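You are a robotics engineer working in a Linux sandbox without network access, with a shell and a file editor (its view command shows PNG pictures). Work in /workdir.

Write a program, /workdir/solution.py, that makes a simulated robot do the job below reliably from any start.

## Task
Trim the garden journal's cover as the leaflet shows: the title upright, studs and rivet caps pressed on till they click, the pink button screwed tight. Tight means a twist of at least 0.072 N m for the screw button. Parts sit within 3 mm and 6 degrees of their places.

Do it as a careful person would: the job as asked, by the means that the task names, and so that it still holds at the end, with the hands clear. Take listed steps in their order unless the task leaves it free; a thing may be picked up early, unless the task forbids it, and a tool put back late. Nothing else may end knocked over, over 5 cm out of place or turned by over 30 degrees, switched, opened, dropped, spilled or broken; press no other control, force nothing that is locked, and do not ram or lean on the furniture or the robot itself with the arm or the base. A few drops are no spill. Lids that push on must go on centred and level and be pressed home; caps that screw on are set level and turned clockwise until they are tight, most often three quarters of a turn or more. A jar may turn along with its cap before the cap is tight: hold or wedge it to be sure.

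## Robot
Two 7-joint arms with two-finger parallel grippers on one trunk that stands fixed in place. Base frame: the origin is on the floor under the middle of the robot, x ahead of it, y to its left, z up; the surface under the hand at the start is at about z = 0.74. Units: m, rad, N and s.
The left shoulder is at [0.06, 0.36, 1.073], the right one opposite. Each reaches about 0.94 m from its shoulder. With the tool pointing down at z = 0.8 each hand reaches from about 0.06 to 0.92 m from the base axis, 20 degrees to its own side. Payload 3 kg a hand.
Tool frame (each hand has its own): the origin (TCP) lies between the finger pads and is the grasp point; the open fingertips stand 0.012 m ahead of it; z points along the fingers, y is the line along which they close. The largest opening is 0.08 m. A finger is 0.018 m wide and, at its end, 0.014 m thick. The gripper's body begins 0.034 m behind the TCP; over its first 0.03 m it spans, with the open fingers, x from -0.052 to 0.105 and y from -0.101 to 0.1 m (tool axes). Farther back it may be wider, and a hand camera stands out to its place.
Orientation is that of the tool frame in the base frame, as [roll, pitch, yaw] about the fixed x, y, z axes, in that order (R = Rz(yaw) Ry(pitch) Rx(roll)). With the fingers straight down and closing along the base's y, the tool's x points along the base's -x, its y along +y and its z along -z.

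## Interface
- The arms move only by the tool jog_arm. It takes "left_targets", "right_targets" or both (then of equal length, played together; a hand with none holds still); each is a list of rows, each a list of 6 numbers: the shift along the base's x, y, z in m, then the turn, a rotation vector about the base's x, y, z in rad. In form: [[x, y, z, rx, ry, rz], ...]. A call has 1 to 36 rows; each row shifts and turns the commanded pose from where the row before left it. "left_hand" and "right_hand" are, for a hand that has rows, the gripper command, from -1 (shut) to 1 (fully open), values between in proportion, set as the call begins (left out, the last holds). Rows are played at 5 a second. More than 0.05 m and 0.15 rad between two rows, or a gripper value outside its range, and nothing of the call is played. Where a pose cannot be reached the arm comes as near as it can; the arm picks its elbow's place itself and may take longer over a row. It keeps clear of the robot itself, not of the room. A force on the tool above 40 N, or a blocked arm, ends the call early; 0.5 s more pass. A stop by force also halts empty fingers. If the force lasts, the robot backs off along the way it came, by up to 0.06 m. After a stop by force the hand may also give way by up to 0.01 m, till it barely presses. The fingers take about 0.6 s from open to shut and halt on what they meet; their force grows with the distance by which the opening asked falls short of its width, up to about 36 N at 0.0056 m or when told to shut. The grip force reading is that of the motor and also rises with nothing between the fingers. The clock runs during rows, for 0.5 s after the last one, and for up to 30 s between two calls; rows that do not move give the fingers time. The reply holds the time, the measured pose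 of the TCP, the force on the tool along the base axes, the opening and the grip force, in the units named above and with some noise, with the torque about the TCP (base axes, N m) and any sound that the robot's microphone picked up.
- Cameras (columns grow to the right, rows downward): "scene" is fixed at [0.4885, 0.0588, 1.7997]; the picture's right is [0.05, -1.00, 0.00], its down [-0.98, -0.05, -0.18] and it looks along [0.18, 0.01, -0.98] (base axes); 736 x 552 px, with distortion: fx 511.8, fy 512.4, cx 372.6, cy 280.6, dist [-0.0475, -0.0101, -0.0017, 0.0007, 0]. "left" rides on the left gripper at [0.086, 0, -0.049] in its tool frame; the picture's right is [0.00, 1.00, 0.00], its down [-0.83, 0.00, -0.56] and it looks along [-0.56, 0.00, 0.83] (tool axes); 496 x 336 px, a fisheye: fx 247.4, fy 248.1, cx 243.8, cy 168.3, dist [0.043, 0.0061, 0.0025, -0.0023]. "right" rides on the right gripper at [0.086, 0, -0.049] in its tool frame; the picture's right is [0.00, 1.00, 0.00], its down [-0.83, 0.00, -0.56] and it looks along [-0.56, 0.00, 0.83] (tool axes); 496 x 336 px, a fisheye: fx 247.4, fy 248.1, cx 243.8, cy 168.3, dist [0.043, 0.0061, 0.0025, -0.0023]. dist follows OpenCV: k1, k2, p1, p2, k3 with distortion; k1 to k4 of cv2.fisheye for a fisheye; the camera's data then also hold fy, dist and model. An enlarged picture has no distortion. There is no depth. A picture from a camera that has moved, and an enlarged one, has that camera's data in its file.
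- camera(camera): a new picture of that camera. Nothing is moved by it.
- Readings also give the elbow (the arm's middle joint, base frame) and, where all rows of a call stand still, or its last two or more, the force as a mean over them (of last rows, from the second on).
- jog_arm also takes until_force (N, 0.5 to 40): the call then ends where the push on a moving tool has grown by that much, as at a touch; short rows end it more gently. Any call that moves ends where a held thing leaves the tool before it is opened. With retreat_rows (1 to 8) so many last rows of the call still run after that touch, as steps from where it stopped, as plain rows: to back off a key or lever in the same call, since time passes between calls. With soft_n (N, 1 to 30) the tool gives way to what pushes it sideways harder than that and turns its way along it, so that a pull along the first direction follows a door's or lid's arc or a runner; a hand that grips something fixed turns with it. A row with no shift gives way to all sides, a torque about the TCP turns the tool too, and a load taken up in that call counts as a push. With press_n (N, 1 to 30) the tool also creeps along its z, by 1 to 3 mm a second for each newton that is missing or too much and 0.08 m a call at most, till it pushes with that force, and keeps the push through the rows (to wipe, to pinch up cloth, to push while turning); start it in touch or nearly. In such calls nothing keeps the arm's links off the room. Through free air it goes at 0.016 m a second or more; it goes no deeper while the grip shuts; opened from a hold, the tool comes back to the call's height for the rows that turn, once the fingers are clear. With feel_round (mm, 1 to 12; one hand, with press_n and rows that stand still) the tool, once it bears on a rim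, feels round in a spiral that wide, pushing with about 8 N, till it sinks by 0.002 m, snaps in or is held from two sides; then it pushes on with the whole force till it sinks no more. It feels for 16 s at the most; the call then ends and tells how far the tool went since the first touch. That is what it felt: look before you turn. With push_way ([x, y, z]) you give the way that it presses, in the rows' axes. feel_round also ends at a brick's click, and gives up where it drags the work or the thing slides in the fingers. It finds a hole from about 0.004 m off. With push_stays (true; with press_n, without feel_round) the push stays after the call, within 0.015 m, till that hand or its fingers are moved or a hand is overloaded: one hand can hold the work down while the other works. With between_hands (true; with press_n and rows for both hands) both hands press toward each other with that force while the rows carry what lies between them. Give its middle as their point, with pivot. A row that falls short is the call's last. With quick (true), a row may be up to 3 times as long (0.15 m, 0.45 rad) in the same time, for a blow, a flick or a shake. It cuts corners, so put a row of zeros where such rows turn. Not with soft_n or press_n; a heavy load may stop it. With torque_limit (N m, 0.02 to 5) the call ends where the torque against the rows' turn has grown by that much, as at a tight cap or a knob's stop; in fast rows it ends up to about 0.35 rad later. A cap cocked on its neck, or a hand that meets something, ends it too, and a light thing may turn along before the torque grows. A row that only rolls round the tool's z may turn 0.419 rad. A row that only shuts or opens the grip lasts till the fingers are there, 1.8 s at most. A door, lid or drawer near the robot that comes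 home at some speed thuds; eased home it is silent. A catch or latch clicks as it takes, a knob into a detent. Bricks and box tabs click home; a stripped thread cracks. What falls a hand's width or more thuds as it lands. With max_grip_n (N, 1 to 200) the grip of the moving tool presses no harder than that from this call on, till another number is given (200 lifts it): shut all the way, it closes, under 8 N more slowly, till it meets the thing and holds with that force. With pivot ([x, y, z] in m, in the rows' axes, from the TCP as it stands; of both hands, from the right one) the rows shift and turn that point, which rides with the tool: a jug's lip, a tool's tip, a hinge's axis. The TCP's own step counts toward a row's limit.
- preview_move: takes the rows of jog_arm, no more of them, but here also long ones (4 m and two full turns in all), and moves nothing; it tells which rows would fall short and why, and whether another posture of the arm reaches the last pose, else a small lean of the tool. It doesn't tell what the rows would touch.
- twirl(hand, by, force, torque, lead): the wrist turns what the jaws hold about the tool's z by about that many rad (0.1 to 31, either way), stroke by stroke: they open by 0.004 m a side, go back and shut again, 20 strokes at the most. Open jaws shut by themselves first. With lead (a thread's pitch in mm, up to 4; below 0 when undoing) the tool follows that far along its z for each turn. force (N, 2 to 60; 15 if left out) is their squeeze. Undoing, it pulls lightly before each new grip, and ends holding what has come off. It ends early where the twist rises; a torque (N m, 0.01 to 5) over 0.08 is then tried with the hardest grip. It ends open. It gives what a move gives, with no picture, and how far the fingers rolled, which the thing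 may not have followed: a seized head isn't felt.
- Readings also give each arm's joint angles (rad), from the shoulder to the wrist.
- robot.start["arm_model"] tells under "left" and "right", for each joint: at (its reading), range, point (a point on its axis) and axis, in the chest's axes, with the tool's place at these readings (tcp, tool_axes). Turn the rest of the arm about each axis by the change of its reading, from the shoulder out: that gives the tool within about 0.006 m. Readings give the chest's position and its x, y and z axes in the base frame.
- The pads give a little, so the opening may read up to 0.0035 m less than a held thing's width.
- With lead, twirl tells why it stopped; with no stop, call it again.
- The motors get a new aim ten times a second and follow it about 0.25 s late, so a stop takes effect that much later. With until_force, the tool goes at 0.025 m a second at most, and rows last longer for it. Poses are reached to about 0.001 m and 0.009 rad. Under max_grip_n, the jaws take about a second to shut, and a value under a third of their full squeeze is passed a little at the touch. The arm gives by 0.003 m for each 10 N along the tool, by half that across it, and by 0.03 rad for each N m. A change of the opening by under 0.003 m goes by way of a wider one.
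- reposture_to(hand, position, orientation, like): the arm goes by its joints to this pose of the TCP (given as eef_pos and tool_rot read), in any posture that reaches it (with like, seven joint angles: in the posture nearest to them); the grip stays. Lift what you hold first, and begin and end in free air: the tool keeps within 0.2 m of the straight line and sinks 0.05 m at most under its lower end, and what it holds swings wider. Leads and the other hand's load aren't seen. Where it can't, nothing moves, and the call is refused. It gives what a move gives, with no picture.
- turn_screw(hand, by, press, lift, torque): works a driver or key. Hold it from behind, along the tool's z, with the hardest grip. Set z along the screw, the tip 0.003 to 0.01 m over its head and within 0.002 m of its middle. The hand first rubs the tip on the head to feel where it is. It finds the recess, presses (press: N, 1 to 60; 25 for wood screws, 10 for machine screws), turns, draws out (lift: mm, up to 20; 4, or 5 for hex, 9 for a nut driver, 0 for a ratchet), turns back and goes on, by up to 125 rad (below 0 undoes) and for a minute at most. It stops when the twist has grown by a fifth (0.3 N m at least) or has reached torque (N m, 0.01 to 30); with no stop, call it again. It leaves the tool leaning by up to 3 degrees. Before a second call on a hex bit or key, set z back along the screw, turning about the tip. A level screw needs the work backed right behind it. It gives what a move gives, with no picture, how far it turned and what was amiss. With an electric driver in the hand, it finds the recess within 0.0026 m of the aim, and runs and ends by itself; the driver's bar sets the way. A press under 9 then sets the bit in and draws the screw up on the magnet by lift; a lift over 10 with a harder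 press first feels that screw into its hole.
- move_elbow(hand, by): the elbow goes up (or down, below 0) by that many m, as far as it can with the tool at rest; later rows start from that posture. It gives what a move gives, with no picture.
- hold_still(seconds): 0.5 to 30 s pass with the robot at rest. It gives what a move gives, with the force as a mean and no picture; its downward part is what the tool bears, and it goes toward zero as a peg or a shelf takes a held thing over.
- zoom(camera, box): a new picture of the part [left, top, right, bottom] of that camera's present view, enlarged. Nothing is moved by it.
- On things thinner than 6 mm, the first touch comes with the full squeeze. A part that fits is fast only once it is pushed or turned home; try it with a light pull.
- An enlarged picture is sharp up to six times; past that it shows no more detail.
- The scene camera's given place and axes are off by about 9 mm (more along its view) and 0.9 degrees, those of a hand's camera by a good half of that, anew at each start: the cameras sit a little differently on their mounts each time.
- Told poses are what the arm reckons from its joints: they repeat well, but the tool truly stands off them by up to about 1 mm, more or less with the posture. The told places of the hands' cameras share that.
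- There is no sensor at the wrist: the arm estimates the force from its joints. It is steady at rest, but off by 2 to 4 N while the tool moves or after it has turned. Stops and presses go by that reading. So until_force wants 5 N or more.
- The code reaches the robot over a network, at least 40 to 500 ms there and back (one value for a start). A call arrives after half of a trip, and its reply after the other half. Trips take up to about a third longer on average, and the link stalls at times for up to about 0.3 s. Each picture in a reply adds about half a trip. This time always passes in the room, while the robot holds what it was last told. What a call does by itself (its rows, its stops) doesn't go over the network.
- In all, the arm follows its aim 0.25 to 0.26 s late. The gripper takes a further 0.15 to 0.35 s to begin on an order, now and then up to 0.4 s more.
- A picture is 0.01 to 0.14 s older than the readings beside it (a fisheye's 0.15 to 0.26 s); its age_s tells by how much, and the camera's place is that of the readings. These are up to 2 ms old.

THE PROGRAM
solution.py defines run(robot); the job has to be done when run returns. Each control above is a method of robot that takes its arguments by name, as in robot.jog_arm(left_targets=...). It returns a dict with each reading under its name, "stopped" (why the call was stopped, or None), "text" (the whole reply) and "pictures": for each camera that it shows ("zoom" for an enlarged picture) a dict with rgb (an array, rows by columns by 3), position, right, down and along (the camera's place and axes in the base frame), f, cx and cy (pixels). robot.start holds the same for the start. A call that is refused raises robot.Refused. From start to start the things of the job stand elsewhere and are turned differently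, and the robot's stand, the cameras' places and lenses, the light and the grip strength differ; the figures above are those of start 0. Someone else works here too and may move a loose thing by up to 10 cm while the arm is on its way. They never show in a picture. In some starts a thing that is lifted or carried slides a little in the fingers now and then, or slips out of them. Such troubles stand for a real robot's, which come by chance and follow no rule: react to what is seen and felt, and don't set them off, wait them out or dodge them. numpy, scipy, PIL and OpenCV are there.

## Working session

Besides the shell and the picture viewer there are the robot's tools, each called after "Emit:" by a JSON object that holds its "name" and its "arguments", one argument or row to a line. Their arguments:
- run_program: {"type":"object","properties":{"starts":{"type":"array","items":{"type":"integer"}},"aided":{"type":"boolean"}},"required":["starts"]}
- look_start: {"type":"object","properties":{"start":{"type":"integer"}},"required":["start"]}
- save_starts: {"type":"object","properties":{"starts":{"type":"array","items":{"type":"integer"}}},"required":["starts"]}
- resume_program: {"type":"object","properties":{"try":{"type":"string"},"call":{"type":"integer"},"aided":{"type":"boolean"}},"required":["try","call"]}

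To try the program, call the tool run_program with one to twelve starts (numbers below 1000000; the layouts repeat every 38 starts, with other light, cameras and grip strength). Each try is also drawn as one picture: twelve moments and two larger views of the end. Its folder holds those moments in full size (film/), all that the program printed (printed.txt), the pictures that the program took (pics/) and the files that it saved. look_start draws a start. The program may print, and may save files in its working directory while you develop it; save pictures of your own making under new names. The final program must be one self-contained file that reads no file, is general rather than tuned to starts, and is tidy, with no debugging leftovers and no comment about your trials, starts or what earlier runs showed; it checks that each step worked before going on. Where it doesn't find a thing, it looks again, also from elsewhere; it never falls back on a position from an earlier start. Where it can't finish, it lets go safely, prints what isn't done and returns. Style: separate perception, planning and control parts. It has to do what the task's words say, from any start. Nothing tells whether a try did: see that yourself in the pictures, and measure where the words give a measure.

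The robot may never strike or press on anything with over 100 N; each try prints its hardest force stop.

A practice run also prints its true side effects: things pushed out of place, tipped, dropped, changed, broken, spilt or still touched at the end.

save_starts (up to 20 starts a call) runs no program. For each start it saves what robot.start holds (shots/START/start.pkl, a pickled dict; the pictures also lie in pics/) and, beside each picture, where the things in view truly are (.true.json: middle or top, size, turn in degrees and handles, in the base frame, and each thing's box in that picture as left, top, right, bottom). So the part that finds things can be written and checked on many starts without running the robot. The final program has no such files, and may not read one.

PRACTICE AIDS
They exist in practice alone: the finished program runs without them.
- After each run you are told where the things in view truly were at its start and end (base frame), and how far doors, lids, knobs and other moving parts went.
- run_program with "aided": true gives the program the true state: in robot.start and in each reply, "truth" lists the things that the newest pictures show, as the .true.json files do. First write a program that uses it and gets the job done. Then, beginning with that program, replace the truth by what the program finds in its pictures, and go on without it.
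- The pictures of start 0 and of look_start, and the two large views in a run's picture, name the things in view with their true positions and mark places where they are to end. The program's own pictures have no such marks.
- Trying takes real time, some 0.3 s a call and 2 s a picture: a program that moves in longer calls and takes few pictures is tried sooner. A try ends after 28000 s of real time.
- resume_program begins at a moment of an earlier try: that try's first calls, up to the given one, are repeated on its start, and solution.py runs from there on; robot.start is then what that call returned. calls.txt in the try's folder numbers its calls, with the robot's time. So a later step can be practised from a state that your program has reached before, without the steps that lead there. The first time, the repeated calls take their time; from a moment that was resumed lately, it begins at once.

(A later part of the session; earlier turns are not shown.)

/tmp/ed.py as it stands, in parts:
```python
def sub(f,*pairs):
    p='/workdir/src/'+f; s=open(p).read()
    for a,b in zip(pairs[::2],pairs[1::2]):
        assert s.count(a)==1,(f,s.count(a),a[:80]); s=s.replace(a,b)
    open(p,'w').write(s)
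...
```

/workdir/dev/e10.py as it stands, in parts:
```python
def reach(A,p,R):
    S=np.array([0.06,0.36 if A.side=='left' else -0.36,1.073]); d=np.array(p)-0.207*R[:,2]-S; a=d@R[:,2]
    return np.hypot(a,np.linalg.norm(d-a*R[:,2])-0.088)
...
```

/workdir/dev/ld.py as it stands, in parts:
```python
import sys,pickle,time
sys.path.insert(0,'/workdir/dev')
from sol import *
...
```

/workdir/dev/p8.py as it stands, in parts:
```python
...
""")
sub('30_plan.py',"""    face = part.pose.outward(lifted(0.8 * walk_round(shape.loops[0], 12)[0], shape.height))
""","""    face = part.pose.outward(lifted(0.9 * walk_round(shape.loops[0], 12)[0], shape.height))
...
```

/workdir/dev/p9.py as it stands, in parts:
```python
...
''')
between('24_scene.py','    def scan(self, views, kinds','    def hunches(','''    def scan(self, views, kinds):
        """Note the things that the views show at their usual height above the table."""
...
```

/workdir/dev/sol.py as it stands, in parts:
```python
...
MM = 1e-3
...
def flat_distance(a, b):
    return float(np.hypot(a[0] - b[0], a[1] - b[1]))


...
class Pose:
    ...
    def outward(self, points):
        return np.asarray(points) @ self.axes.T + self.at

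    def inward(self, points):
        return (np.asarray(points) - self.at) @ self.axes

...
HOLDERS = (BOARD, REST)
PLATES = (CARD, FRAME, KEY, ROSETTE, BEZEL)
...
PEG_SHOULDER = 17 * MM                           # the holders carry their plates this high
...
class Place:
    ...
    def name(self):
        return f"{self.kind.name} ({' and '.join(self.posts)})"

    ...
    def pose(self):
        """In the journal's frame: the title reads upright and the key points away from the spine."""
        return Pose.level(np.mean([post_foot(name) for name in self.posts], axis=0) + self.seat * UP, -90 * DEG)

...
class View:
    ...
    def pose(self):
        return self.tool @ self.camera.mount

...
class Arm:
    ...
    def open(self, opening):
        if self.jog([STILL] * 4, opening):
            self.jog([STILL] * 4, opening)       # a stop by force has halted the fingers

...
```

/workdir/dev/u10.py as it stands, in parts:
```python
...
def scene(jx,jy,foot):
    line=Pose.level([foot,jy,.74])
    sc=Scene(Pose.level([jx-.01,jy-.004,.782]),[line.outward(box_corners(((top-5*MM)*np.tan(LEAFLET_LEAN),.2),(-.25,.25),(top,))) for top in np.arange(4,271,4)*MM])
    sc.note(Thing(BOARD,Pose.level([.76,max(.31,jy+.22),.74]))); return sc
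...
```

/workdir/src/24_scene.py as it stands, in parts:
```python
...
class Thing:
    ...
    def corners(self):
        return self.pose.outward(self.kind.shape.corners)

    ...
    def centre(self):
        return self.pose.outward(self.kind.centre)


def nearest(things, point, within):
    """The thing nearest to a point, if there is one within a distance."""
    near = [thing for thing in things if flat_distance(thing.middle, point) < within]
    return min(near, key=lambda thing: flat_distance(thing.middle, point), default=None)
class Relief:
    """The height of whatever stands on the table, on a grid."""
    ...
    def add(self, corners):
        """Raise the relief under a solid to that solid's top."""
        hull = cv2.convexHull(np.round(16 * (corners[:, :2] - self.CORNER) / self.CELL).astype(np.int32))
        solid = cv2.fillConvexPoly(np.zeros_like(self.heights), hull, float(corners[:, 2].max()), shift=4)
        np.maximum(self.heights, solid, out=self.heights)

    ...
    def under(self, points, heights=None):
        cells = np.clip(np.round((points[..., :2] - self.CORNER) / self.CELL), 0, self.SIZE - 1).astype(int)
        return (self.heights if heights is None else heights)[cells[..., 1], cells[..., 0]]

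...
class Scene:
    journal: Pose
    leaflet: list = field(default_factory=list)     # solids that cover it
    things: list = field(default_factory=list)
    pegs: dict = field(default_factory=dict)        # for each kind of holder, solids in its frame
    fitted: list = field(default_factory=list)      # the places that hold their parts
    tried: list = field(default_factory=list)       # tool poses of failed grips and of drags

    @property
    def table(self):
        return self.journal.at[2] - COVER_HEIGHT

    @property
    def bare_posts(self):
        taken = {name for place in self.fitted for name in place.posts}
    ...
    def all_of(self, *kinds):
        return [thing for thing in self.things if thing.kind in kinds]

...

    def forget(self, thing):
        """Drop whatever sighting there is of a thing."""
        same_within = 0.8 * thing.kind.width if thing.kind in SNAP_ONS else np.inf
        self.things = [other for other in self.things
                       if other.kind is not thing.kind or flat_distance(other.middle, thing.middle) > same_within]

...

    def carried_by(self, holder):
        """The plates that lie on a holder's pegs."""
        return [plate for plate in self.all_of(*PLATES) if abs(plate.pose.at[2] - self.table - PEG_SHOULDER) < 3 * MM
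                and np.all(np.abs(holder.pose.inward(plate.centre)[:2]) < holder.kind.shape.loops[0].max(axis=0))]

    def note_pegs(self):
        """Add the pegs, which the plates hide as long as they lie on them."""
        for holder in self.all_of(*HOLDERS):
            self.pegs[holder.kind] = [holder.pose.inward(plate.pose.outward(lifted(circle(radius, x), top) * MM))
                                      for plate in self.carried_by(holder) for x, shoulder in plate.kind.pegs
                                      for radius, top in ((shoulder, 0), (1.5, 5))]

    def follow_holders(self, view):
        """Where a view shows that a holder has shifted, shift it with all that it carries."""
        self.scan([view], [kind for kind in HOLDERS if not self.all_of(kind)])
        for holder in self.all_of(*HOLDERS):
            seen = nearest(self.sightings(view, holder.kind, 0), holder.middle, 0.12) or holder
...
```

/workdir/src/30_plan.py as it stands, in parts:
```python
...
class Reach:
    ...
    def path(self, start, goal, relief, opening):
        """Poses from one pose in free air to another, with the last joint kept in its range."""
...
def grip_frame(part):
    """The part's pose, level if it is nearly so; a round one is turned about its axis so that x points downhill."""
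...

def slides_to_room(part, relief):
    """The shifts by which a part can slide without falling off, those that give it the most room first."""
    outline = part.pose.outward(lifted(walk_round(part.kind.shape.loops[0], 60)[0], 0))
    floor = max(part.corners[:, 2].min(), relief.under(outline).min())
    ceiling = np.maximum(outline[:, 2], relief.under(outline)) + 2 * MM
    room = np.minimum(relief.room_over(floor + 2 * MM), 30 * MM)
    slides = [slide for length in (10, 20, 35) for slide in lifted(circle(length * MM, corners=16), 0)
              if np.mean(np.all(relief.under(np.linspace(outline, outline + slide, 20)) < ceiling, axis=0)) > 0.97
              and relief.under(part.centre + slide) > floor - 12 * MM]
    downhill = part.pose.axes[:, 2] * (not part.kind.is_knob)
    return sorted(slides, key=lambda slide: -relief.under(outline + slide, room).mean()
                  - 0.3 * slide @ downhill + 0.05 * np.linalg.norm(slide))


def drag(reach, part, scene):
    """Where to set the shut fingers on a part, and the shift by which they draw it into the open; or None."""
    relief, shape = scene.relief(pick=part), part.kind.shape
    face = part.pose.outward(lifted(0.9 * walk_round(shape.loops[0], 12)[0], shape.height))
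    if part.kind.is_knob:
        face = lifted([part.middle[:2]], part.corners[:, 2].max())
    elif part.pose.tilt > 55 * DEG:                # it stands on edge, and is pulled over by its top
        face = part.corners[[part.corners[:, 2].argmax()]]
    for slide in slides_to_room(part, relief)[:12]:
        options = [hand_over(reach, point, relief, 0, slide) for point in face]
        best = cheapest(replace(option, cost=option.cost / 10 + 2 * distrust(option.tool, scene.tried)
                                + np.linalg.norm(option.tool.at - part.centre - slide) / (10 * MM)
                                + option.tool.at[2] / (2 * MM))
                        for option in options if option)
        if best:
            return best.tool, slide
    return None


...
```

```bash
cd /workdir; cat src/50_job.py
```

```text
# ======================================================================================
# The job
# ======================================================================================

TRIES_PER_PART = 10
LIGHT_PRESS, FIRM_PRESS = 12.0, 25.0             # N, on caps and studs
TIGHT = 0.11                                     # N m, with a margin over the 0.072 that is asked for


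class Job:
    def __init__(self, robot):
        self.robot = robot
        self.arms = [Arm(robot, "left"), Arm(robot, "right")]
        self.reaches = {arm.reach: arm for arm in self.arms}
        self.arm = None                          # the arm at work; the other one is parked
        self.scene = None
        self.journals = {}                       # the journal's pose as each arm reckons it
        self.load = None                         # the part in the hand, with its pose in the tool frame
        self.earlier_clicks = 0                  # those heard before the present part was taken up

    @property
    def clicks(self):
        return sum(arm.clicks for arm in self.arms)

    @property
    def clicked(self):
        return self.clicks > self.earlier_clicks

    # ------------------------------------------------------------ getting about

    def relief(self):
        return self.scene.relief() if self.scene else Relief(TABLE_GUESS)

    @property
    def carry_height(self):
        return (self.scene.table if self.scene else TABLE_GUESS) + COVER_HEIGHT + CARRY_HEIGHT

    def above(self, tool):
        """The pose raised so far that the hand and its load clear everything on the table."""
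        lowest = tool.outward(self.load.corners)[:, 2].min() + 20 * MM if self.load else np.inf
        return tool.moved(max(0, self.carry_height - min(tool.at[2], lowest)) * UP)

    def travel(self, goal, opening=None):
        """Rise to the carrying height and go through free air to a pose, or to that height above it."""
        arm, start = self.arm, self.above(self.arm.tool)
        path = arm.reach.path(start, self.above(goal), self.relief(), max(opening or 0, arm.opening))
        if opening is not None and start.at[2] > arm.tool.at[2] + 5 * MM:
            arm.move(start)
        arm.move(start, *path, opening=opening)

    def park(self):
        self.travel(Pose(self.arm.reach.shoulder + [0.32, 0.17 * self.arm.reach.side, -0.05], DOWN))
        if self.arm.twisted:
            self.arm.untwist()

    def use(self, arm):
        if self.arm not in (arm, None):
            self.park()
        self.arm = arm
        if arm in self.journals:
            self.scene.journal = self.journals[arm]

    def nearer_arm(self, point):
        return min(self.arms, key=lambda arm: flat_distance(arm.reach.shoulder, point))

    def overlook(self, point, swing=0.0, distance=0.33):
        """A wide view from well above a point."""
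        arm = self.arm
        self.travel(viewpoint(arm.reach, arm.camera.mount, np.array(point), self.relief(),
                              arm.reach.heading(point) + swing * arm.reach.side, 0.4, distance), FULL_OPENING)
        return arm.look()

    def close_views(self, thing, yaw):
        """Go to one viewpoint of a thing after another. Yields whether enough of them have been visited."""
        arm = self.arm
        tools = list(islice(close_viewpoints(arm.reach, arm.camera.mount, thing.centre,
                                             self.scene.relief(pick=thing), yaw, self.carry_height), 3))
        for tool in tools:
            self.travel(tool, FULL_OPENING)
            yield tool is not tools[0] or len(tools) == 1

    def look_at(self, thing, margin=12 * MM):
        """A close view of a thing. Where the journal may hide some of a knob, its cover is left out."""
        cover = self.scene.journal.outward(lifted(rectangle(*COVER_SIZE), 0) + COVER_MIDDLE)
        screens = [self.arm.tool.inward(cover)] if thing.kind.is_knob and thing.middle[2] < cover[0, 2] - 0.02 else []
        return self.arm.look(thing.centre, np.linalg.norm(thing.corners - thing.centre, axis=1).max() + margin, screens)

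    # ------------------------------------------------------------ learning the table

    def survey(self):
        """Look over the table with both hands, calibrate their cameras and find everything."""
        views = []
        self.use(self.arms[1])
        for arm in self.arms:
            self.use(arm)
            side = arm.reach.side
            overviews = [self.overlook((x, 0.05 + side * y, TABLE_GUESS)) for x, y in ((0.55, 0.26), (0.76, 0.28), (0.72, 0))]
            arm.camera.table_tones = np.median(np.concatenate([view.tones[view.clear > 0] for view in overviews]), axis=0)
            views += overviews + self.calibrate(overviews)
        self.scene.leaflet = find_leaflet(views, self.scene.table)
        self.scene.scan(views, (*HOLDERS, *PLATES, *KNOBS))
        self.scene.note_pegs()

    def calibrate(self, overviews):
        """Calibrate the working arm's camera. Returns the views of the journal that it took for that."""
        arm = self.arm
        for attempt in range(4):
            journal = self.scene.journal if self.journals else find_journal(overviews, TABLE_GUESS)
            if journal is None:
                overviews = [self.overlook((0.6 + 0.05 * attempt, y, TABLE_GUESS), -0.4 * attempt) for y in (0.3, 0.1, -0.1)]
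                continue
            self.scene = Scene(journal, find_leaflet(overviews, TABLE_GUESS))
            views = []
            for swing, lean in ((-2.3, 0.3), (-1.2, 0.0), (1.1, 0.0), (0.0, 0.1)):
                yaw = arm.reach.heading(journal.at) + (swing + 0.15 * attempt) * arm.reach.side
                self.travel(viewpoint(arm.reach, arm.camera.mount, journal.at, self.relief(), yaw, lean, 0.21), FULL_OPENING)
                views.append(arm.look(journal.outward(COVER_MIDDLE), 0.12))
            self.travel(arm.tool.moved([-0.15, 0.03 * attempt * arm.reach.side, 0]), 30 * MM)
            journal = calibrate(arm.look(arm.tool.outward(PAD_MIDDLE), 36 * MM), views, journal)
            if journal:
                self.journals[arm] = self.scene.journal = journal
                return views
        raise Setback(f"the {arm.side} camera does not find the journal's posts")

    def search(self, kind, near):
        """Look for a missing part, first where it was last known and then all over the table."""
        scene = self.scene
        spots = sorted(level_grid((0.45, -0.4), (0.86, 0.51), scene.table, 0.2).reshape(-1, 3),
                       key=lambda point: flat_distance(point, near))
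        near = np.array([*np.clip(near[:2], (0.45, -0.5), (0.86, 0.5)), scene.table])
        views, mistaken = [], []
        for point, swing in [(near, 0), (near, -2.4), *product(spots, [0]), *product(spots, [-2.4])]:
            if self.arm.reach.side * point[1] < -0.15:
                self.use(next(arm for arm in self.arms if arm is not self.arm))
            views.append(self.overlook(point, swing, 0.27))
            scene.follow_holders(views[-1])
            scene.scan(views[-1:], KNOBS)
            hunches = scene.hunches(views, kind, near) if len(views) == 2 else ()
            for guess in (*scene.strays(views[-1], kind), *hunches):
                if scene.lacks(kind) and not nearest(mistaken, guess.middle, 5 * MM):
                    if not self.examine(guess, self.arm.reach.yaw(self.arm.tool)):
                        mistaken.append(guess)
            if not scene.lacks(kind):
                return

    def find(self, kind):
        """The loose parts of a kind; any that are missing are looked for."""
        if self.scene.lacks(kind):
            self.search(kind, self.arm.tool.at)
        if not self.scene.all_of(kind):
            raise Setback(f"no {kind.name} is to be found")
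        return self.scene.all_of(kind)

    def examine(self, part, yaw):
        """Look at a loose part closely and return it as it is now, or None if it is not there."""
        scene, kind = self.scene, part.kind
        views = []
        for enough in self.close_views(part, yaw):
            if not views:
                wide = self.arm.look()
                scene.forget(part)
                scene.scan([wide], KNOBS)
                seen = scene.sightings(wide, kind, part.middle[2] - kind.middle[2] - scene.table, 4 * MM)
                part = nearest(seen, part.middle, kind.shape.radius + 15 * MM) or part
                scene.forget(part)
            views.append(self.look_at(part, 10 * MM + kind.shape.radius / 3))
            found = measure(views, part) if enough else None
            if found:
                found = replace(found, pose=grip_frame(found))
                scene.note(found)
                return found
        return None

    def go_to(self, part, plan):
        """Bring the better arm to a part and look closely. Returns the part and what grip `plan` gives for it."""
        grip = plan(part)
        for _ in range(2):
            reach = grip.reach if grip else self.nearer_arm(part.middle).reach
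            self.use(self.reaches[reach])
            part = self.examine(part, reach.yaw(grip.tool) if grip else reach.heading(part.middle))
            if part is None:
                raise Setback("the part is not where it was seen")
            grip = plan(part)
            if grip is None or grip.reach is reach:
                break
        return part, grip

    # ------------------------------------------------------------ handling a part

    def pick(self, part, grip):
        if grip is None:
            raise Setback(f"no hand can grip the {part.kind.name}")
        self.use(self.reaches[grip.reach])
        arm, kind = self.arm, part.kind
        self.scene.tried.append(grip.tool)
        self.travel(grip.tool, grip.opening)
        self.scene.forget(part)
        arm.settle(grip.tool.moved((np.ptp(part.corners[:, 2]) + 14 * MM) * UP))
        spare = grip.hold - FIRM_HOLD
        if arm.feel_to(grip.tool.at[2], 5 * MM) > max(spare, 1.5 * MM):
            raise Setback("the hand met something beside the part")
        grounded = part.corners[:, 2].min() < self.relief().under(part.middle) + 3 * MM
        if grounded and spare < MM:              # a shallow grip goes on down to the touch
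            arm.feel_to(arm.tool.at[2] - 5 * MM)
        arm.open(0)
        held = arm.tool.inverse() @ part.pose
        if not arm.holds(kind) or arm.feel_to(arm.tool.at[2] + 14 * MM, 4 * MM) > 4 * MM or not arm.holds(kind):
            self.let_go(grip.opening)
            raise Setback("the part did not come up with the fingers")
        self.load = Thing(kind, held.moved([0, -held.outward(kind.waist)[1], 0]))
        self.scene.tried.clear()

    def draw_out(self, part):
        """Draw a part that lies too awkwardly to be gripped into the open, under the fingertips."""
        arm = self.arm
        plan = drag(arm.reach, part, self.scene)
        if plan is None:
            raise Setback(f"no hand can get at the {part.kind.name}")
        tool, slide = plan
        self.scene.tried.append(tool)
        self.travel(tool, 0)
        self.scene.forget(part)
        arm.settle(tool.moved((np.ptp(part.corners[:, 2]) + 5 * MM) * UP))
        arm.feel_to(tool.at[2])
        arm.draw_along(slide)
        self.let_go(0)

    def let_go(self, opening):
        self.arm.open(opening)
        self.load = None
        self.arm.move(self.arm.tool.moved(15 * MM * UP), self.above(self.arm.tool), stride=15 * MM)

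    def check_load(self):
        """Measure how the part lies in the fingers now."""
        arm, kind = self.arm, self.load.kind
        if not arm.holds(kind):
            raise Setback("the part has left the fingers")
        held = measure_in_hand(self.look_at(Thing(kind, arm.tool @ self.load.pose)), kind, self.load.pose)
        if held is None:
            raise Setback("the part does not lie in the fingers as it should")
        return held

    def set_down(self):
        """Put the held part on a free spot of the table, to be gripped anew."""
        arm, scene, kind = self.arm, self.scene, self.load.kind
        relief = scene.relief()
        plans = (setting_down(arm.reach, kind, self.load.pose, point, relief, scene.journal.yaw - np.pi / 2)
                 for point in free_spots(scene, kind, arm.tool.at)[::4])
        plan = next(filter(None, plans), None)
        if plan is None:
            raise Setback("there is no room to put the part down")
        self.travel(plan.tool)
        arm.move(plan.tool.moved(25 * MM * UP), stride=25 * MM)
        if arm.feel_to(plan.tool.at[2], 5 * MM) > 7 * MM:
            raise Setback("something stands where the part was to be put down")
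        part = Thing(kind, arm.tool @ self.load.pose)
        self.let_go(plan.opening)
        if kind.is_knob or part.pose.tilt < 45 * DEG:
            scene.note(Thing(kind, Pose.level([*part.middle[:2], scene.table], part.pose.yaw)))
        else:                                    # it topples toward the hand, and has to be looked for
            arm.move(arm.tool.moved(-50 * MM * arm.tool.axes[:, 2]), stride=5 * MM)

    def line_up(self, place, plan, relief):
        """Bring the held part exactly over its posts. Returns the final plan and the part's pose in the hand."""
        arm, scene = self.arm, self.scene
        self.travel(plan.tool)
        view = arm.look(screens=[self.load.corners])
        self.journals[arm] = scene.journal = refine_journal(view, scene.journal, scene.bare_posts, 4 * MM,
                                                            np.array([1.5 * MM, 1.5 * MM, 0.15 * MM, 0.3 * DEG]))[0]
        held = self.load.pose
        for measured in range(5):
            plan = placing(arm.reach, place, held, scene.journal, relief, 2 * MM, plan.tool)
            if plan is None:
                raise Setback("the part cannot be fitted as it lies in the fingers")
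            lowest = Thing(place.kind, plan.tool @ held).corners[:, 2].min()
            over = plan.tool.moved((scene.journal.at[2] + place.seat + place.rise + 5 * MM - lowest) * UP)
            shift, rotation = over.at - arm.tool.at, turn_between(arm.tool.axes, over.axes)
            if np.linalg.norm(rotation) > 12 * DEG:
                self.travel(over)
            arm.settle(over)
            if measured and np.linalg.norm(shift) < 2 * MM and np.linalg.norm(rotation) < 2 * DEG:
                return plan, held
            held = self.check_load()
        raise Setback("the part keeps shifting in the fingers")

    def height_over_seat(self, place, held):
        return (self.arm.tool @ held).at[2] - self.scene.journal.at[2] - place.seat

    def thread_on(self, place, plan, held):
        """Lower the held part over its posts, feeling round for them if it catches on their tips."""
        arm = self.arm
        if arm.feel_to(plan.tool.at[2]) > 1.2 * MM and self.height_over_seat(place, held) > place.rise - 2.5 * MM:
            arm.press(10, feel_round=3)
            if not self.clicked and self.height_over_seat(place, self.check_load()) > place.rise - 2 * MM:
                raise Setback("the part does not go onto its post")

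    def put_on(self, places):
        """Put the held part on one of the places and return that, or put it down for another grip."""
        arm, scene, kind = self.arm, self.scene, self.load.kind
        reliefs = {place: scene.relief(place=place) for place in places}
        plans = {place: placing(arm.reach, place, self.load.pose, scene.journal, reliefs[place], slack=MM)
                 for place in places}
        if not any(plans.values()) or (kind.is_knob and hold_on(kind, self.load.pose) < FIRM_HOLD):
            return self.set_down()
        place = min((place for place in places if plans[place]), key=lambda place: plans[place].cost)
        plan, held = self.line_up(place, plans[place], reliefs[place])
        self.thread_on(place, plan, held)
        if kind in SNAP_ONS and not self.clicked:
            arm.press(LIGHT_PRESS)
            if not self.clicked:
                arm.press(1.5 * LIGHT_PRESS, feel_round=2)
        self.let_go(plan.opening)
        return place

    # ------------------------------------------------------------ making a part fast

    def over_knob(self, place, height, opening):
        """Go over a knob in its place. Returns the nearly upright pose with the fingertips at a height over its seat."""
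        arm, seat = self.arm, (self.scene.journal @ place.pose).at
        plan = hand_over(arm.reach, seat + height * UP, self.scene.relief(place=place), opening)
        if plan is None:
            raise Setback("the hand cannot get over the part")
        self.travel(plan.tool, opening)
        arm.settle(plan.tool.moved((place.kind.shape.height + place.play + 2 * MM - height) * UP))
        return plan.tool

    def press_from_above(self, place):
        self.arm.feel_to(self.over_knob(place, place.kind.shape.height, 0).at[2])
        self.arm.press(FIRM_PRESS)
        self.let_go(0)

    def screw_tight(self, place, afresh):
        """Turn the button till the twist is there; `afresh` first undoes it, in case that it sits askew."""
        arm, opening = self.arm, BUTTON.width + 12 * MM
        tool = self.over_knob(place, 4.5 * MM, opening)
        if arm.feel_to(tool.at[2]) > 3 * MM:
            raise Setback("the fingers do not get round the button")
        if afresh:
            arm.twirl(-3 * np.pi, 2 * TIGHT)
            arm.open(opening)
        for _ in range(6):
            arm.settle(Pose(tool.at, turn(tilt_of(tool.axes) - tilt_of(arm.tool.axes)) @ arm.tool.axes))
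            if arm.twirl(4 * np.pi, TIGHT) and arm.twirl(1.0, TIGHT):
                return self.let_go(opening)
        raise Setback("the button does not come tight")

    def sits_home(self, place):
        """Look whether a part sits in its place, all the way down."""
        expected, views = Thing(place.kind, self.scene.journal @ place.pose), []
        for enough in self.close_views(expected, self.arm.reach.yaw(self.arm.tool)):
            views.append(self.look_at(expected))
            found = measure(views, expected) if enough else None
            if found and self.scene.is_on(found, place, 2 * MM):
                return True
        return False

    def make_fast(self, place):
        """Finish the work on a part that has been put on its place, and check it."""
        kind = place.kind
        if kind is BUTTON:
            for afresh in (False, True):
                self.screw_tight(place, afresh)
                if self.sits_home(place):
                    return
        elif kind.is_knob:
            if not self.clicked:
                self.press_from_above(place)
            if self.clicked or self.sits_home(place):
                return
        elif self.sits_home(place):
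            return
        raise Setback("the part does not sit in its place")

    def press_again(self):
        """Go over the caps and studs, the latest first, while there are fewer clicks than parts."""
        pressed = [place for place in self.scene.fitted if place.kind in SNAP_ONS]
        for place in reversed(pressed):
            if self.clicks < len(pressed):
                self.use(self.nearer_arm((self.scene.journal @ place.pose).at))
                self.press_from_above(place)
        return True

    # ------------------------------------------------------------ the course of the job

    def push_to(self, knob, goal):
        """Push a knob to a spot with the held frame. Returns the knob as it is afterwards."""
        arm, scene, slide = self.arm, self.scene, (goal - knob.pose.at) * [1, 1, 0]
        plan = stroke(arm.reach, self.load.pose, knob, slide, scene.relief(pick=knob))
        if plan is None:
            return knob
        run_up = RUN_UP * unit(slide)
        self.travel(plan.tool.moved(-run_up))
        arm.settle(plan.tool.moved(20 * MM * UP - run_up))
        if arm.feel_to(plan.tool.at[2], 5 * MM) < 3 * MM:
            arm.follow([arm.tool.moved(run_up + slide)], 4 * MM, until_force=TOUCH)
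        arm.move(arm.tool.moved(-run_up), self.above(arm.tool.moved(-slide)), stride=15 * MM)
        scene.forget(knob)
        seen = scene.sightings(arm.look(screens=[self.load.corners]), knob.kind, 0)
        knob = nearest(seen, goal, 40 * MM) or replace(knob, pose=knob.pose.moved(slide))
        scene.note(knob)
        return knob

    def push_into_reach(self, knob):
        """Push a knob to where it can be gripped, with the label frame as a long finger. False if there is no way."""
        scene, frame = self.scene, self.find(FRAME)[0]
        for reach in sorted(self.reaches, key=lambda reach: flat_distance(reach.shoulder, knob.middle)):
            grip = pusher_grip(reach, frame, scene)
            if push_route(self.reaches, reach, grip.tool.inverse() @ frame.pose if grip else pusher_hold(50), knob, scene):
                break
        else:
            return False
        fetch = partial(pusher_grip, reach) if grip else partial(best_grip, self.reaches)
        self.pick(*self.go_to(frame, partial(fetch, scene=scene)))
        for _ in range(5 if grip else 0):
            for goal in push_route(self.reaches, reach, self.load.pose, knob, scene):
                knob = self.push_to(knob, goal)
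                if flat_distance(knob.middle, goal) > 8 * MM:
                    break
            if best_grip(self.reaches, knob, scene, dearest=HARD):
                break
        self.set_down()
        return True

    def bring_nearer(self):
        """Move one knob that will be awkward to grip later. Returns whether there is none left that can be moved."""
        scene = self.scene
        for kind in (*PLATES, *KNOBS):
            self.find(kind)
        plan = partial(best_grip, self.reaches, scene=scene)
        trimmed = replace(scene, fitted=[place for stage in STAGES for place in stage])
        grips = {knob: plan(knob) for knob in scene.all_of(*KNOBS) if not plan(knob, scene=trimmed, dearest=EASY)}
        for awkward in sorted(grips, key=lambda knob: grips[knob].cost if grips[knob] else np.inf):
            knob, grip = self.go_to(awkward, plan)
            if grip:
                self.pick(knob, grip)
                self.set_down()
            if grip or self.push_into_reach(knob):
                return False
        return True

    def fit_next(self, stage):
        """Take one part of a stage a step nearer to its place. Returns whether the stage is done."""
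        scene = self.scene
        places = [place for place in stage if place not in scene.fitted]
        plan = partial(best_grip, self.reaches, places=places, scene=scene)
        parts = sorted(self.find(stage[0].kind), key=lambda part: (part.middle[2] < scene.journal.at[2], part.middle[1]))
        part, grip = self.go_to(next(filter(plan, parts), parts[0]), plan)
        self.earlier_clicks = self.clicks
        place = next((place for place in places if scene.is_on(part, place, place.play)), None)
        if place is None and grip is None:
            self.draw_out(part)
        elif place is None:
            self.pick(part, grip)
            place = self.put_on(places)
        if place:
            scene.forget(part)
            try:
                self.make_fast(place)
            except Setback:
                scene.note(Thing(place.kind, scene.journal @ place.pose))
                raise
            scene.fitted.append(place)
        return all(place in scene.fitted for place in stage)

    def recover(self):
        """After a setback: get the hand clear, look at what lies under it, and empty it."""
        arm = self.arm
        arm.jog([STILL] * 3)
        if self.load and arm.opening < 3 * MM:
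            self.load = None
        arm.feel_to(self.above(arm.tool).at[2], 5 * MM)
        self.scene.scan([arm.look(screens=[self.load.corners] if self.load else [])], KNOBS)
        if self.load:
            self.set_down()

    def persist(self, step, tries):
        """Repeat a step till it is done, recovering from each setback. Returns whether it got done."""
        set_back = False
        for _ in range(tries):
            try:
                if set_back or self.load:
                    self.recover()
                if self.arm.twisted:
                    self.park()
                set_back = False
                if step():
                    return True
            except (Setback, self.robot.Refused) as setback:
                print(f"Setback: {setback}.")
                set_back = True
        return False

    def stand_clear(self):
        """Put down whatever the hand still holds and take it away."""
        if not self.persist(lambda: not self.load, 3):
            self.arm.feel_to(self.scene.table, 5 * MM)
            self.let_go(self.arm.opening + 10 * MM)
        self.park()

    def work(self):
        self.survey()
        self.persist(self.bring_nearer, 2 * TRIES_PER_PART)
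        for stage in STAGES:
            if not self.persist(partial(self.fit_next, stage), TRIES_PER_PART * len(stage)):
                return
            if stage[0].kind in SNAP_ONS:
                self.persist(self.press_again, 2)

    def run(self):
        for part_of_job in (self.work, self.stand_clear):
            try:
                part_of_job()
            except (Setback, self.robot.Refused) as setback:
                print(f"Stopped: {setback}.")
        fitted = self.scene.fitted if self.scene else []
        missing = [place.name for stage in STAGES for place in stage if place not in fitted]
        print("Not done: " + "; ".join(missing) if missing else "The cover is trimmed.")


def run(robot):
    Job(robot).run()
```

```bash
cd /workdir; cat dev/ed.py dev/drop.py dev/trace.py dev/sm.py dev/t.sh dev/rp.py; cat dev/u9.py; ls runs | tail -30
```

```text
def sub(f,*pairs):
    p='/workdir/src/'+f; s=open(p).read()
    for a,b in zip(pairs[::2],pairs[1::2]):
        assert s.count(a)==1,(f,s.count(a),a[:80]); s=s.replace(a,b)
    open(p,'w').write(s)
def between(f,a,b,new):
    p='/workdir/src/'+f; s=open(p).read(); assert s.count(a)==1,(f,s.count(a),a); i=s.index(a); j=s.index(b,i+1) if b else len(s)
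    open(p,'w').write(s[:i]+new+s[j:])


# ---- dev: injected drops
import random
MAXSB=25
_DROP={'seen':None,'n':0,'rng':None}
DROP_P={CARD:.6,FRAME:.5,KEY:.6,ROSETTE:.4,BEZEL:.4,CAP:.3,STUD:.2,BUTTON:.5}
def HOOK(s,n,k):
    job=_ST.get('job')
    if n!='jog_arm' or not job or not job.load or job.load is _DROP['seen']: return
    side=job.arm.side; rows=k[side+'_targets']
    if np.abs(np.array(rows)[:,:2]).sum()<.04: return
    _DROP['seen']=job.load; rng=_DROP['rng']=_DROP['rng'] or random.Random(str(s.start['left_eef_pos']))
    kind=job.load.kind; times=_DROP.get(kind,0)
    if rng.random()>DROP_P[kind] or times>=(2 if kind in SNAP_ONS else 1): return
    _DROP[kind]=times+1
    w=job.arm.opening; i=rng.randint(0,max(0,len(rows)-6))
    if i: s.r.jog_arm(**{side+'_targets':rows[:i]})
    r=s.r.jog_arm(**{side+'_targets':rows[i:i+5],side+'_hand':min(1,2*(w+.012)/.08-1)}); heard=[l for l in r['text'].split('\n') if l.startswith('heard')]
    r=dict(s.r.jog_arm(**{side+'_targets':[STILL]*3,side+'_hand':-1}))
    r['stopped']='DROPPED '+kind.name; _say('INJECT',kind.name,heard,np.array(r[side+'_eef_pos'])*1e3); _DROP['kind']=kind
    return r
_rec=Job.recover
def _r(self):
    _rec(self); kind=_DROP.pop('kind',None)
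    if kind:
        t=self.robot.r.camera(camera='scene').get('truth') or []
        t=sorted([x for x in t+_ST['truth'] if x['name']==kind.name],key=lambda x:(-round(x['tilt']/10),flat_distance(x['centre'],self.arm.tool.at)))[:1]
        _say('LANDED',*[(np.array(x['centre'])*1e3,x['yaw'],x['tilt']) for x in t])
Job.recover=_r


# ---- dev tracing
import pickle, time, sys, traceback
_T=open('trace.txt','w',buffering=1); _LOG=[]; _ST={'clock':0,'n':0,'truth':[]}
np.set_printoptions(precision=1,suppress=True,linewidth=220)
def _f(x):
    if isinstance(x,Pose): return f"P{x.at*1e3} y{x.yaw/DEG:.1f} t{x.tilt/DEG:.1f}"
    if isinstance(x,Thing): return f"<{x.kind.name.split()[-1]} {_f(x.pose)} s{x.score:.2f}>"
    if isinstance(x,Fit): return f"<fit {_f(x.pose)} s{x.support:.2f} v{x.in_view:.2f}>"
    if isinstance(x,Grip): return f"<grip c{x.cost:.1f} {_f(x.tool)} o{x.opening*1e3:.0f}>"
    if isinstance(x,(Kind,Place)): return x.name
    if isinstance(x,Arm): return x.side
    if isinstance(x,(list,tuple)): return '['+' '.join(filter(None,map(_f,x)))+']'
    if isinstance(x,(bool,np.bool_,str)) or x is None: return str(x)[:90]
    if isinstance(x,(float,int,np.floating)): return f"{x:.4g}"
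    return ''
def _say(*a): print(f"{_ST['n']:3d} {_ST['clock']:5.0f}",*a,file=_T)
def _wrap(owner,name,args=False,pre=False):
    get=(lambda:owner[name]) if isinstance(owner,dict) else (lambda:getattr(owner,name)); fn=get()
    def w(*a,**k):
        if pre: _say('>',name,_f(a[-1:] if name=='pick' else a))
        r=fn(*a,**k)
        if name=='refine_journal':
            if a[3]<.01: _say('  journal',_f(r[0]),len(r[1]))
        elif name=='best_grip': pass
        elif name=='sits_home' and r: pass
        elif not pre: _say(' ',name,_f(a) if args else '',k or '','->',_f(r),(f"@{a[0].tool.at*1e3} F{_ST.get(a[0].side)}" if isinstance(a[0],Arm) else ''),_near(r,a))
        return r
    owner.__setitem__(name,w) if isinstance(owner,dict) else setattr(owner,name,w)
def _near(r,a):
    if isinstance(r,Pose) and isinstance(a[0],View) and isinstance(a[1],Kind): r=Thing(a[1],a[0].tool@r)
    if not isinstance(r,Thing): return ''
    c=[t for t in _ST['truth'] if t['name']==r.kind.name]
    if not c: return ''
    m=r.pose.outward(r.kind.middle+[0.0254*(r.kind is KEY),0,0]); t=min(c,key=lambda t:np.linalg.norm(t['centre']-m))
    return f"ERR {(m-t['centre'])*1e3} yaw {wrap(r.pose.yaw-t['yaw']*DEG,r.kind.symmetry or 1e-6)/DEG:.1f} tilt {r.pose.tilt/DEG:.0f}/{t['tilt']}"
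class _Robot:
    def __init__(s,r): s.r=r; s.start=r.start; s.Refused=r.Refused; _LOG.append(('start',{},r.start))
    def __getattr__(s,n):
        def call(**k):
            r=('HOOK' in globals() and HOOK(s,n,k)) or getattr(s.r,n)(**k); _ST['n']+=1; _ST['clock']=r.get('clock') or _ST['clock']; _ST['truth']=r.get('truth') or _ST['truth']
            for side in ('left','right'): _ST[side]=r.get(side+'_ft_force',_ST.get(side))
            q=dict(r); q['pictures']={c:{**p,'rgb':cv2.imencode('.png',p['rgb'],[cv2.IMWRITE_PNG_COMPRESSION,1])[1]} for c,p in (r.get('pictures') or {}).items()}
            _LOG.append((n,k,q))
            for l in r['text'].split('\n'):
                if l.startswith(('heard','stopped','fingers rolled','the left tool','the right tool')) or 'reach' in l: _say('      !',l[:130])
            return r
        return call
for _n in ('measure','measure_in_hand','refine_journal','best_grip','calibrate','find_journal'): _wrap(globals(),_n)
for _n in ('search','pick','set_down','line_up','screw_tight','use','examine','push_into_reach','press_from_above','draw_out'):
    if hasattr(Job,_n): _wrap(Job,_n,pre=True)
for _n in ('feel_to','press','twirl','draw_along','untwist'): _wrap(Arm,_n,True)
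_wrap(Job,'sits_home'); _wrap(Job,'push_to')
_survey=Job.survey
def _s(self):
    _ST['job']=self; _survey(self); _say('things',*map(_f,self.scene.things))
Job.survey=_s
_init=Setback.__init__
def _i(self,*a):
    _say('SETBACK',*a); Exception.__init__(self,*a); _ST['sb']=_ST.get('sb',0)+1
    if _ST['sb']>globals().get('MAXSB',6): raise SystemExit
Setback.__init__=_i
_run=run
def run(robot):
    try: _run(_Robot(robot))
    finally:
        _say('cpu',time.process_time()); pickle.dump(_LOG,open('log.pkl','wb'))
"""summary of traced runs: python3 dev/sm.py 019"""
import sys,glob,re
for d in sorted(glob.glob(f'/workdir/runs/{sys.argv[1]}_*'),key=lambda d:int(d.split('start')[1])):
    try: L=open(d+'/trace.txt').read().splitlines()
    except OSError: print(d,'no trace'); continue
    P=open(d+'/printed.txt').read().strip().splitlines()
    print('==',d.split('/')[-1],'snaps',sum('snap' in l for l in L),'picks',sum('> pick' in l for l in L),' '.join(L[-1].split()[:4])[:22],'|',P[-1][:70] if P else '')
    for l in L:
        if re.search('SETBACK(?! DROP| stopped)|INJECT|LANDED|> search|> set_down|feel_round|> push|draw_|untwist|> press_from|heard: (?!snap)|passed its|left the|reach|blocked',l): print('   ',re.sub(' +',' ',l)[:120])
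#!/bin/bash
# dev/t.sh RUN a b : compact trace
grep -vE "> use|feel_to|journal P|> examine|changed by as much" /workdir/runs/$1/trace.txt | awk -v a=$2 -v b=$3 '$1>=a && $1<=b' | sed 's/  */ /g; s/ERR.*//' | cut -c1-115
from ld import *
import glob,os
K.update({k.name:k for k in HOLDERS})
class Run:
    """views and truth of a traced run; view(n) is call n"""
    def __init__(s,name):
        s.dir=glob.glob(f'/workdir/runs/{name}')[0]; s.L=pickle.load(open(s.dir+'/log.pkl','rb')); s.start=s.L[0][2]; s.n=0; s.Refused=KeyError
        s.job=Job(s); f=s.dir+'/cal.pkl'
        if not os.path.exists(f):
            s.job.survey(); pickle.dump(([(a.camera.mount.at,a.camera.mount.axes,a.camera.table_tones,s.job.journals[a].at,s.job.journals[a].axes) for a in s.job.arms],s.job.scene.leaflet),open(f,'wb'))
        c,leaf=pickle.load(open(f,'rb'))
        for a,x in zip(s.job.arms,c): a.camera.mount=Pose(*x[:2]); a.camera.table_tones=x[2]; s.job.journals[a]=Pose(*x[3:5])
        s.scene=Scene(s.job.journals[s.job.arms[0]],leaf); s.arms={a.side:a for a in s.job.arms}
    def reply(s,n):
        r=dict(s.L[n][2]); r['pictures']={c:{**p,'rgb':cv2.imdecode(p['rgb'],1)} for c,p in r['pictures'].items()}; return r
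    def __getattr__(s,name):
        def call(**k):
            s.n+=1; assert s.L[s.n][0]==name,(s.n,name); return s.reply(s.n)
        return call
    def zooms(s,a=0,b=99999): return [n for n in range(a,min(b+1,len(s.L))) if s.L[n][0]=='zoom']
    def view(s,n):
        a=s.arms[s.L[n][1]['camera']]; a.take(next(s.L[m][2] for m in range(n,-1,-1) if 'left_eef_pos' in s.L[m][2])); r=s.reply(n); v=View(r['pictures']['zoom'],a.camera,a.tool,a.opening); v.truth=r.get('truth'); v.n=n; return v
def show(ims,cols=4,scale=.6): mont([i.rgb if isinstance(i,View) else i for i in ims],'/workdir/v/a.png',cols,scale)
from rp import *
def cases():
  for n,k,p,j,fix,things,sh in pickle.load(open('/tmp/drops0.pkl','rb'))+pickle.load(open('/tmp/drops1.pkl','rb')):
    k=K[k]; sc=Scene(Pose(*j),list(fix)); part=Thing(k,Pose(*p)); part=replace(part,pose=grip_frame(part))
    i=next(i for i,s in enumerate(STAGES) if s[0].kind is k)
    for a,b,c in things:
        t=Thing(K[a],Pose(b,c)); sc.note_pegs(t)
        if t.kind in HOLDERS or any(t.kind is s[0].kind for s in STAGES[i+1:]): sc.note(t)
    sc.note(part)
    yield n,sc,part,STAGES[i],[Reach(s) for s in sh]
if __name__=='__main__':
  for m,(n,sc,part,places,reaches) in enumerate(cases()):
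    if m%2!=int(sys.argv[1]): continue
    t=time.time(); g=best_grip(reaches,part,sc,places); t=time.time()-t
    if g is None: print(n[9:],part.kind.name,part.middle*1e3,round(part.pose.tilt/DEG),"NO GRIP",(lambda r:r and (r[0].at*1e3,r[1]*1e3))(drag(min(reaches,key=lambda r:flat_distance(r.shoulder,part.middle)),part,sc)))
    elif g.cost>60: print(n[9:],part.kind.name,round(part.pose.tilt/DEG),'cost %.1f hold %.1f'%(g.cost,g.hold*1e3),g.tool.inward(part.middle)*1e3,np.round(Rotation.from_matrix(DOWN@part.pose.axes.T@g.tool.axes).as_euler('ZYX')/DEG),'%.0fs'%t)
026_start2
026_start4
026_start5
026_start7
026_start8
026_start9
027_start15
027_start16
027_start3
027_start78
027_start79
027_start82
027_start86
028_start0
028_start5
028_start6
029_start0
029_start1
029_start10
029_start13
029_start4
029_start5
029_start7
029_start9
030_start0
030_start13
030_start46
030_start49
030_start52
030_start55
```

```bash
cd /workdir/dev; cat > /tmp/e.py <<'EOF'
import sys; sys.path.insert(0,'/workdir/dev')
from ed import *
sub('24_scene.py',
'''    pegs: dict = field(default_factory=dict)        # for each kind of holder, solids in its frame
''','''    pegs: dict = field(default_factory=dict)        # for each kind of holder, solids in its frame
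    homes: dict = field(default_factory=dict)       # and where it stood at first
''',
'''    def forget(self, thing):
''','''    def is_picture(self, thing):
        """Whether what looks like a part is behind the leaflet's face or under the table, as its drawings seem to be."""
        solid = Relief(self.table)
        for step in self.leaflet:
            solid.add(step)
        return thing.centre[2] < solid.under(thing.centre) - 15 * MM or thing.corners[:, 2].min() < self.table - 6 * MM

    def forget(self, thing):
''',
'''    def carried_by(self, holder):
        """The plates that lie on a holder's pegs."""
        return [plate for plate in self.all_of(*PLATES) if abs(plate.pose.at[2] - self.table - PEG_SHOULDER) < 3 * MM
                and np.all(np.abs(holder.pose.inward(plate.centre)[:2]) < holder.kind.shape.loops[0].max(axis=0))]

    def note_pegs(self):
        """Add the pegs, which the plates hide as long as they lie on them."""
        for holder in self.all_of(*HOLDERS):
''','''    def carried_by(self, holder):
        """The plates that lie on a holder's pegs."""
        return [plate for plate in self.all_of(*PLATES)
                if plate.is_over(holder) and abs(plate.pose.at[2] - self.table - PEG_SHOULDER) < 3 * MM]

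    def may_slide(self, part, slide):
        """Whether the holder under a part, if any, stays near its home even if it goes along with the part."""
        return all(flat_distance(holder.pose.at + slide, self.homes.get(holder.kind, holder.pose.at)) < 36 * MM
                   or slide @ (holder.pose.at + slide / 2 - self.homes.get(holder.kind, holder.pose.at)) < 0
                   for holder in self.all_of(*HOLDERS) if part.is_over(holder))

    def note_holders(self):
        """Note where the holders stand, and their pegs, which the plates hide as long as they lie on them."""
        for holder in self.all_of(*HOLDERS):
            self.homes[holder.kind] = holder.pose.at
''',
'''        return self.pose.outward(self.kind.centre)

''','''        return self.pose.outward(self.kind.centre)

    def is_over(self, holder):
        return np.all(np.abs(holder.pose.inward(self.centre)[:2]) < holder.kind.shape.loops[0].max(axis=0))

''')
sub('50_job.py','note_pegs()','note_holders()',
'''            if found:
                found = replace(found, pose=grip_frame(found))''','''            if found and not scene.is_picture(found):
                found = replace(found, pose=grip_frame(found))''')
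sub('30_plan.py',
'''def slides_to_room(part, relief):
    """The shifts by which a part can slide without falling off, those that give it the most room first."""''',
'''def slides_to_room(reach, part, relief):
    """The shifts by which a part can slide without falling off; first those that give it most room, within reach."""''',
'''                  - 0.3 * slide @ downhill + 0.05 * np.linalg.norm(slide))''',
'''                  - 0.3 * slide @ downhill + 0.05 * np.linalg.norm(slide)
                  + 0.6 * max(0.7, flat_distance(part.centre + slide, reach.shoulder)))''',
'''    for slide in slides_to_room(part, relief)[:12]:
''','''    for slide in islice(filter(partial(scene.may_slide, part), slides_to_room(reach, part, relief)), 12):
''')
EOF
python3 /tmp/e.py; cd /workdir; ./build.sh dev/trace.py dev/drop.py; python3 dev/sm.py 030 | awk '/start0 /,/start13/' | head -40; grep -n "measure" runs/030_start46/trace.txt | grep card | head -12 | cut -c1-120
```

```text
== 030_start0 snaps 0 picks 2 206 544 cpu 140.656149 | Not done: title card (label, spine side and label, open side); label f
     45 133 > set_down []
     60 175 INJECT title card [] [801.3 174.9 839.7]
     64 182 LANDED (array([820., 306., 758.]), -91.0, 40)
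     64 182 > search [title card]
     76 210 > draw_out [<card P[820. 306. 757.7] y-91.2 t40.0 s0.97>]
     82 233 draw_along [left] -> None @[867. 317.2 761.8] F[-1.8, -0.2, 6.9] 
     84 237 > search [title card]
     96 262 > draw_out [<card P[836.7 305. 757.5] y-91.5 t37.3 s0.87>]
    100 282 draw_along [left] -> None @[863.6 308.5 764.3] F[-2.9, 1.0, 6.3] 
    102 287 > search [title card]
    115 315 > draw_out [<card P[876.9 304.8 749.2] y-91.9 t0.0 s0.90>]
    120 335 draw_along [left] -> None @[871.2 291. 764.7] F[-2.2, 3.6, 7.0] 
    122 339 > search [title card]
    134 366 > draw_out [<card P[884.8 287.8 749.1] y-93.0 t0.0 s0.94>]
    138 383 draw_along [left] -> None @[872.3 282.2 765. ] F[1.8, 1.8, 6.3] 
    140 387 > search [title card]
    152 411 > draw_out [<card P[885.8 278.2 748.8] y-93.4 t0.0 s0.97>]
    152 411 SETBACK no hand can get at the title card
    160 428 > draw_out [<card P[885.3 278.3 749.5] y-94.0 t0.0 s0.89>]
    164 444 draw_along [left] -> None @[869.6 274.1 764.6] F[1.4, 3.8, 7.1] 
    166 448 > search [title card]
    178 473 > draw_out [<card P[884.3 270. 748.8] y-93.8 t0.0 s0.94>]
    178 473 SETBACK no hand can get at the title card
    186 488 > draw_out [<card P[884. 269.9 749.2] y-94.1 t0.0 s0.94>]
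    191 507 draw_along [left] -> None @[870.8 264.9 764.6] F[0.2, 3.7, 6.4] 
    193 511 > search [title card]
    205 536 > draw_out [<card P[884.7 260.7 749.1] y-95.1 t0.0 s0.94>]
    205 536 SETBACK no hand can get at the title card
== 030_start13 snaps 7 picks 19 511 1312 cpu 224.08393 | The cover is trimmed.
10: 40   116   measure   -> <card P[789.5 308.9 756.9] y-75.7 t0.1 s0.99>  ERR [ 0.5 -0.1  0.3] yaw 0.3 tilt 0/0
22: 60   166   measure   -> <card P[882.7  54.7 733.2] y90.5 t132.8 s0.61>  ERR [135.7 -48.3 -32.7] yaw -179.5 tilt 133/
25: 65   180   measure   -> <card P[885.2  55.7 730.7] y-89.5 t133.8 s0.76>  ERR [138.2 -47.3 -35.3] yaw 0.5 tilt 134/35
32: 75   202   measure   -> <card P[879.6  56.8 735.2] y90.6 t134.6 s0.62>  ERR [132.6 -46.2 -30.8] yaw -179.4 tilt 135/
38: 83   226   measure   -> <card P[886.2  48.4 728.4] y-89.3 t133.9 s0.81>  ERR [139.2 -54.6 -37.6] yaw 0.7 tilt 134/35
45: 93   250   measure   -> <card P[878.6  51.2 736.9] y90.5 t134.9 s0.67>  ERR [131.6 -51.8 -29.1] yaw -179.5 tilt 135/
51:101   273   measure   -> <card P[878.5  48.7 737. ] y-89.3 t134.9 s0.84>  ERR [131.5 -54.3 -29. ] yaw 0.7 tilt 135/35
57:109   289   measure   -> <card P[874.   50.7 741.1] y90.7 t134.5 s0.84>  ERR [127.  -52.3 -24.9] yaw -179.3 tilt 135/
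63:117   306   measure   -> <card P[881.4  49.8 736.1] y25.8 t133.1 s0.55>  ERR [134.4 -53.1 -29.8] yaw 115.8 tilt 133/3
72:136   360   measure   -> <card P[746.1 102.2 764.3] y-90.2 t34.6 s0.99>  ERR [ 0.1 -0.   0.4] yaw -0.2 tilt 35/35
75:141   373   measure   -> <card P[746.5 101.9 764. ] y-90.4 t34.6 s0.96>  ERR [ 0.5 -0.3  0.1] yaw -0.4 tilt 35/35
84:163   412   measure   -> <card P[739.2  -3.9 782.6] y-89.8 t0.4 s0.96>  ERR [ 0.2 -0.9  1. ] yaw 0.2 tilt 0/0
```

```bash
cd /workdir; awk 'length>120{print FILENAME":"FNR": "$0}' src/*.py; cat > dev/unused.py <<'EOF'
import ast,re,collections
s=open('/workdir/dev/sol.py').read(); t=ast.parse(s)
uses=collections.Counter()
for n in ast.walk(t):
    if isinstance(n,ast.Name) and isinstance(n.ctx,ast.Load): uses[n.id]+=1
    if isinstance(n,ast.Attribute) and isinstance(n.ctx,ast.Load): uses[n.attr]+=1
for n in ast.walk(t):
    if isinstance(n,(ast.FunctionDef,ast.ClassDef)) and not uses[n.name] and not n.name.startswith('__'): print('def',n.name)
    if isinstance(n,ast.Name) and isinstance(n.ctx,ast.Store) and not uses[n.id] and n.id!='_': print('name',n.id,n.lineno)
    if isinstance(n,ast.Attribute) and isinstance(n.ctx,ast.Store) and not uses[n.attr]: print('attr',n.attr,n.lineno)
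    if isinstance(n,ast.alias) and not uses[n.asname or n.name]: print('import',n.name)
    if isinstance(n,ast.FunctionDef):
        loads={m.id for m in ast.walk(n) if isinstance(m,ast.Name) and isinstance(m.ctx,ast.Load)}
        for a in [a.arg for a in n.args.args]+[m.id for m in ast.walk(n) if isinstance(m,ast.Name) and isinstance(m.ctx,ast.Store)]:
            if a not in loads and a not in('_','self'): print('local',n.name,a)
import builtins,symtable
top=symtable.symtable(s,'sol','exec'); G={x.get_name() for x in top.get_symbols() if x.is_assigned() or x.is_imported() or x.is_namespace()}
def walk(tb):
    for x in tb.get_symbols():
        if x.is_global() and x.is_referenced() and x.get_name() not in G and not hasattr(builtins,x.get_name()): print('UNDEFINED',tb.get_name(),x.get_name())
    for c in tb.get_children(): walk(c)
walk(top)
EOF
python3 dev/unused.py
```

```text
src/20_view.py:90:         """1 where the picture shows the room, 0 where the hand or a screen (a solid in the tool frame) is in the way."""
src/22_journal.py:137:     journal, _ = max((refine_journal(view, guess, POSTS, 15 * MM, loose) for guess in guesses for view in journal_views),
src/24_scene.py:113:         """Whether what looks like a part is behind the leaflet's face or under the table, as its drawings seem to be."""
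src/24_scene.py:297:         guesses = [Pose.level([*places[peak][:2], level], yaws[contrasts[peak].argmax()] + share * kind.symmetry / turns)
src/24_scene.py:301:         fit = fit_edges([view], shape, start, [cell + slack, cell + slack, slack, tilt, tilt, 3 * DEG], cell + slack / 2)
src/24_scene.py:358:             inside, outside = sample(blur(chart, sigma), view.project([points + by * MM * inward for by in (1.5, -1.5)]))
src/30_plan.py:216:                       + (across / 4.6) ** 4 + 2 * bool(sweep) + abs(sweep) / 30, along, yaw + end, lean, roll, across, sweep)
src/40_control.py:101:         self.jog([STILL] * 4 + [[*slide / count, 0, 0, 0]] * count, press_n=TOUCH, soft_n=2 * TOUCH, push_way=[0, 0, -1])
src/40_control.py:109:         reply = self.take(self.robot.twirl(hand=self.side, by=angle, torque=torque, lead=float(np.copysign(0.7, angle))))
src/40_control.py:118:         box = self.camera.box_round(target, max(0.17, np.arctan2(radius, np.linalg.norm(target - self.camera.mount.at))))
src/50_job.py:99:             overviews = [self.overlook((x, 0.05 + side * y, TABLE_GUESS)) for x, y in ((0.55, 0.26), (0.76, 0.28), (0.72, 0))]
src/50_job.py:100:             arm.camera.table_tones = np.median(np.concatenate([view.tones[view.clear > 0] for view in overviews]), axis=0)
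src/50_job.py:112:                 overviews = [self.overlook((0.6 + 0.05 * attempt, y, TABLE_GUESS), -0.4 * attempt) for y in (0.3, 0.1, -0.1)]
src/50_job.py:118:                 self.travel(viewpoint(arm.reach, arm.camera.mount, journal.at, self.relief(), yaw, lean, 0.21), FULL_OPENING)
src/50_job.py:320:         """Go over a knob in its place. Returns the nearly upright pose with the fingertips at a height over its seat."""
src/50_job.py:410:             if push_route(self.reaches, reach, grip.tool.inverse() @ frame.pose if grip else pusher_hold(50), knob, scene):
src/50_job.py:448:         parts = sorted(self.find(stage[0].kind), key=lambda part: (part.middle[2] < scene.journal.at[2], part.middle[1]))
```

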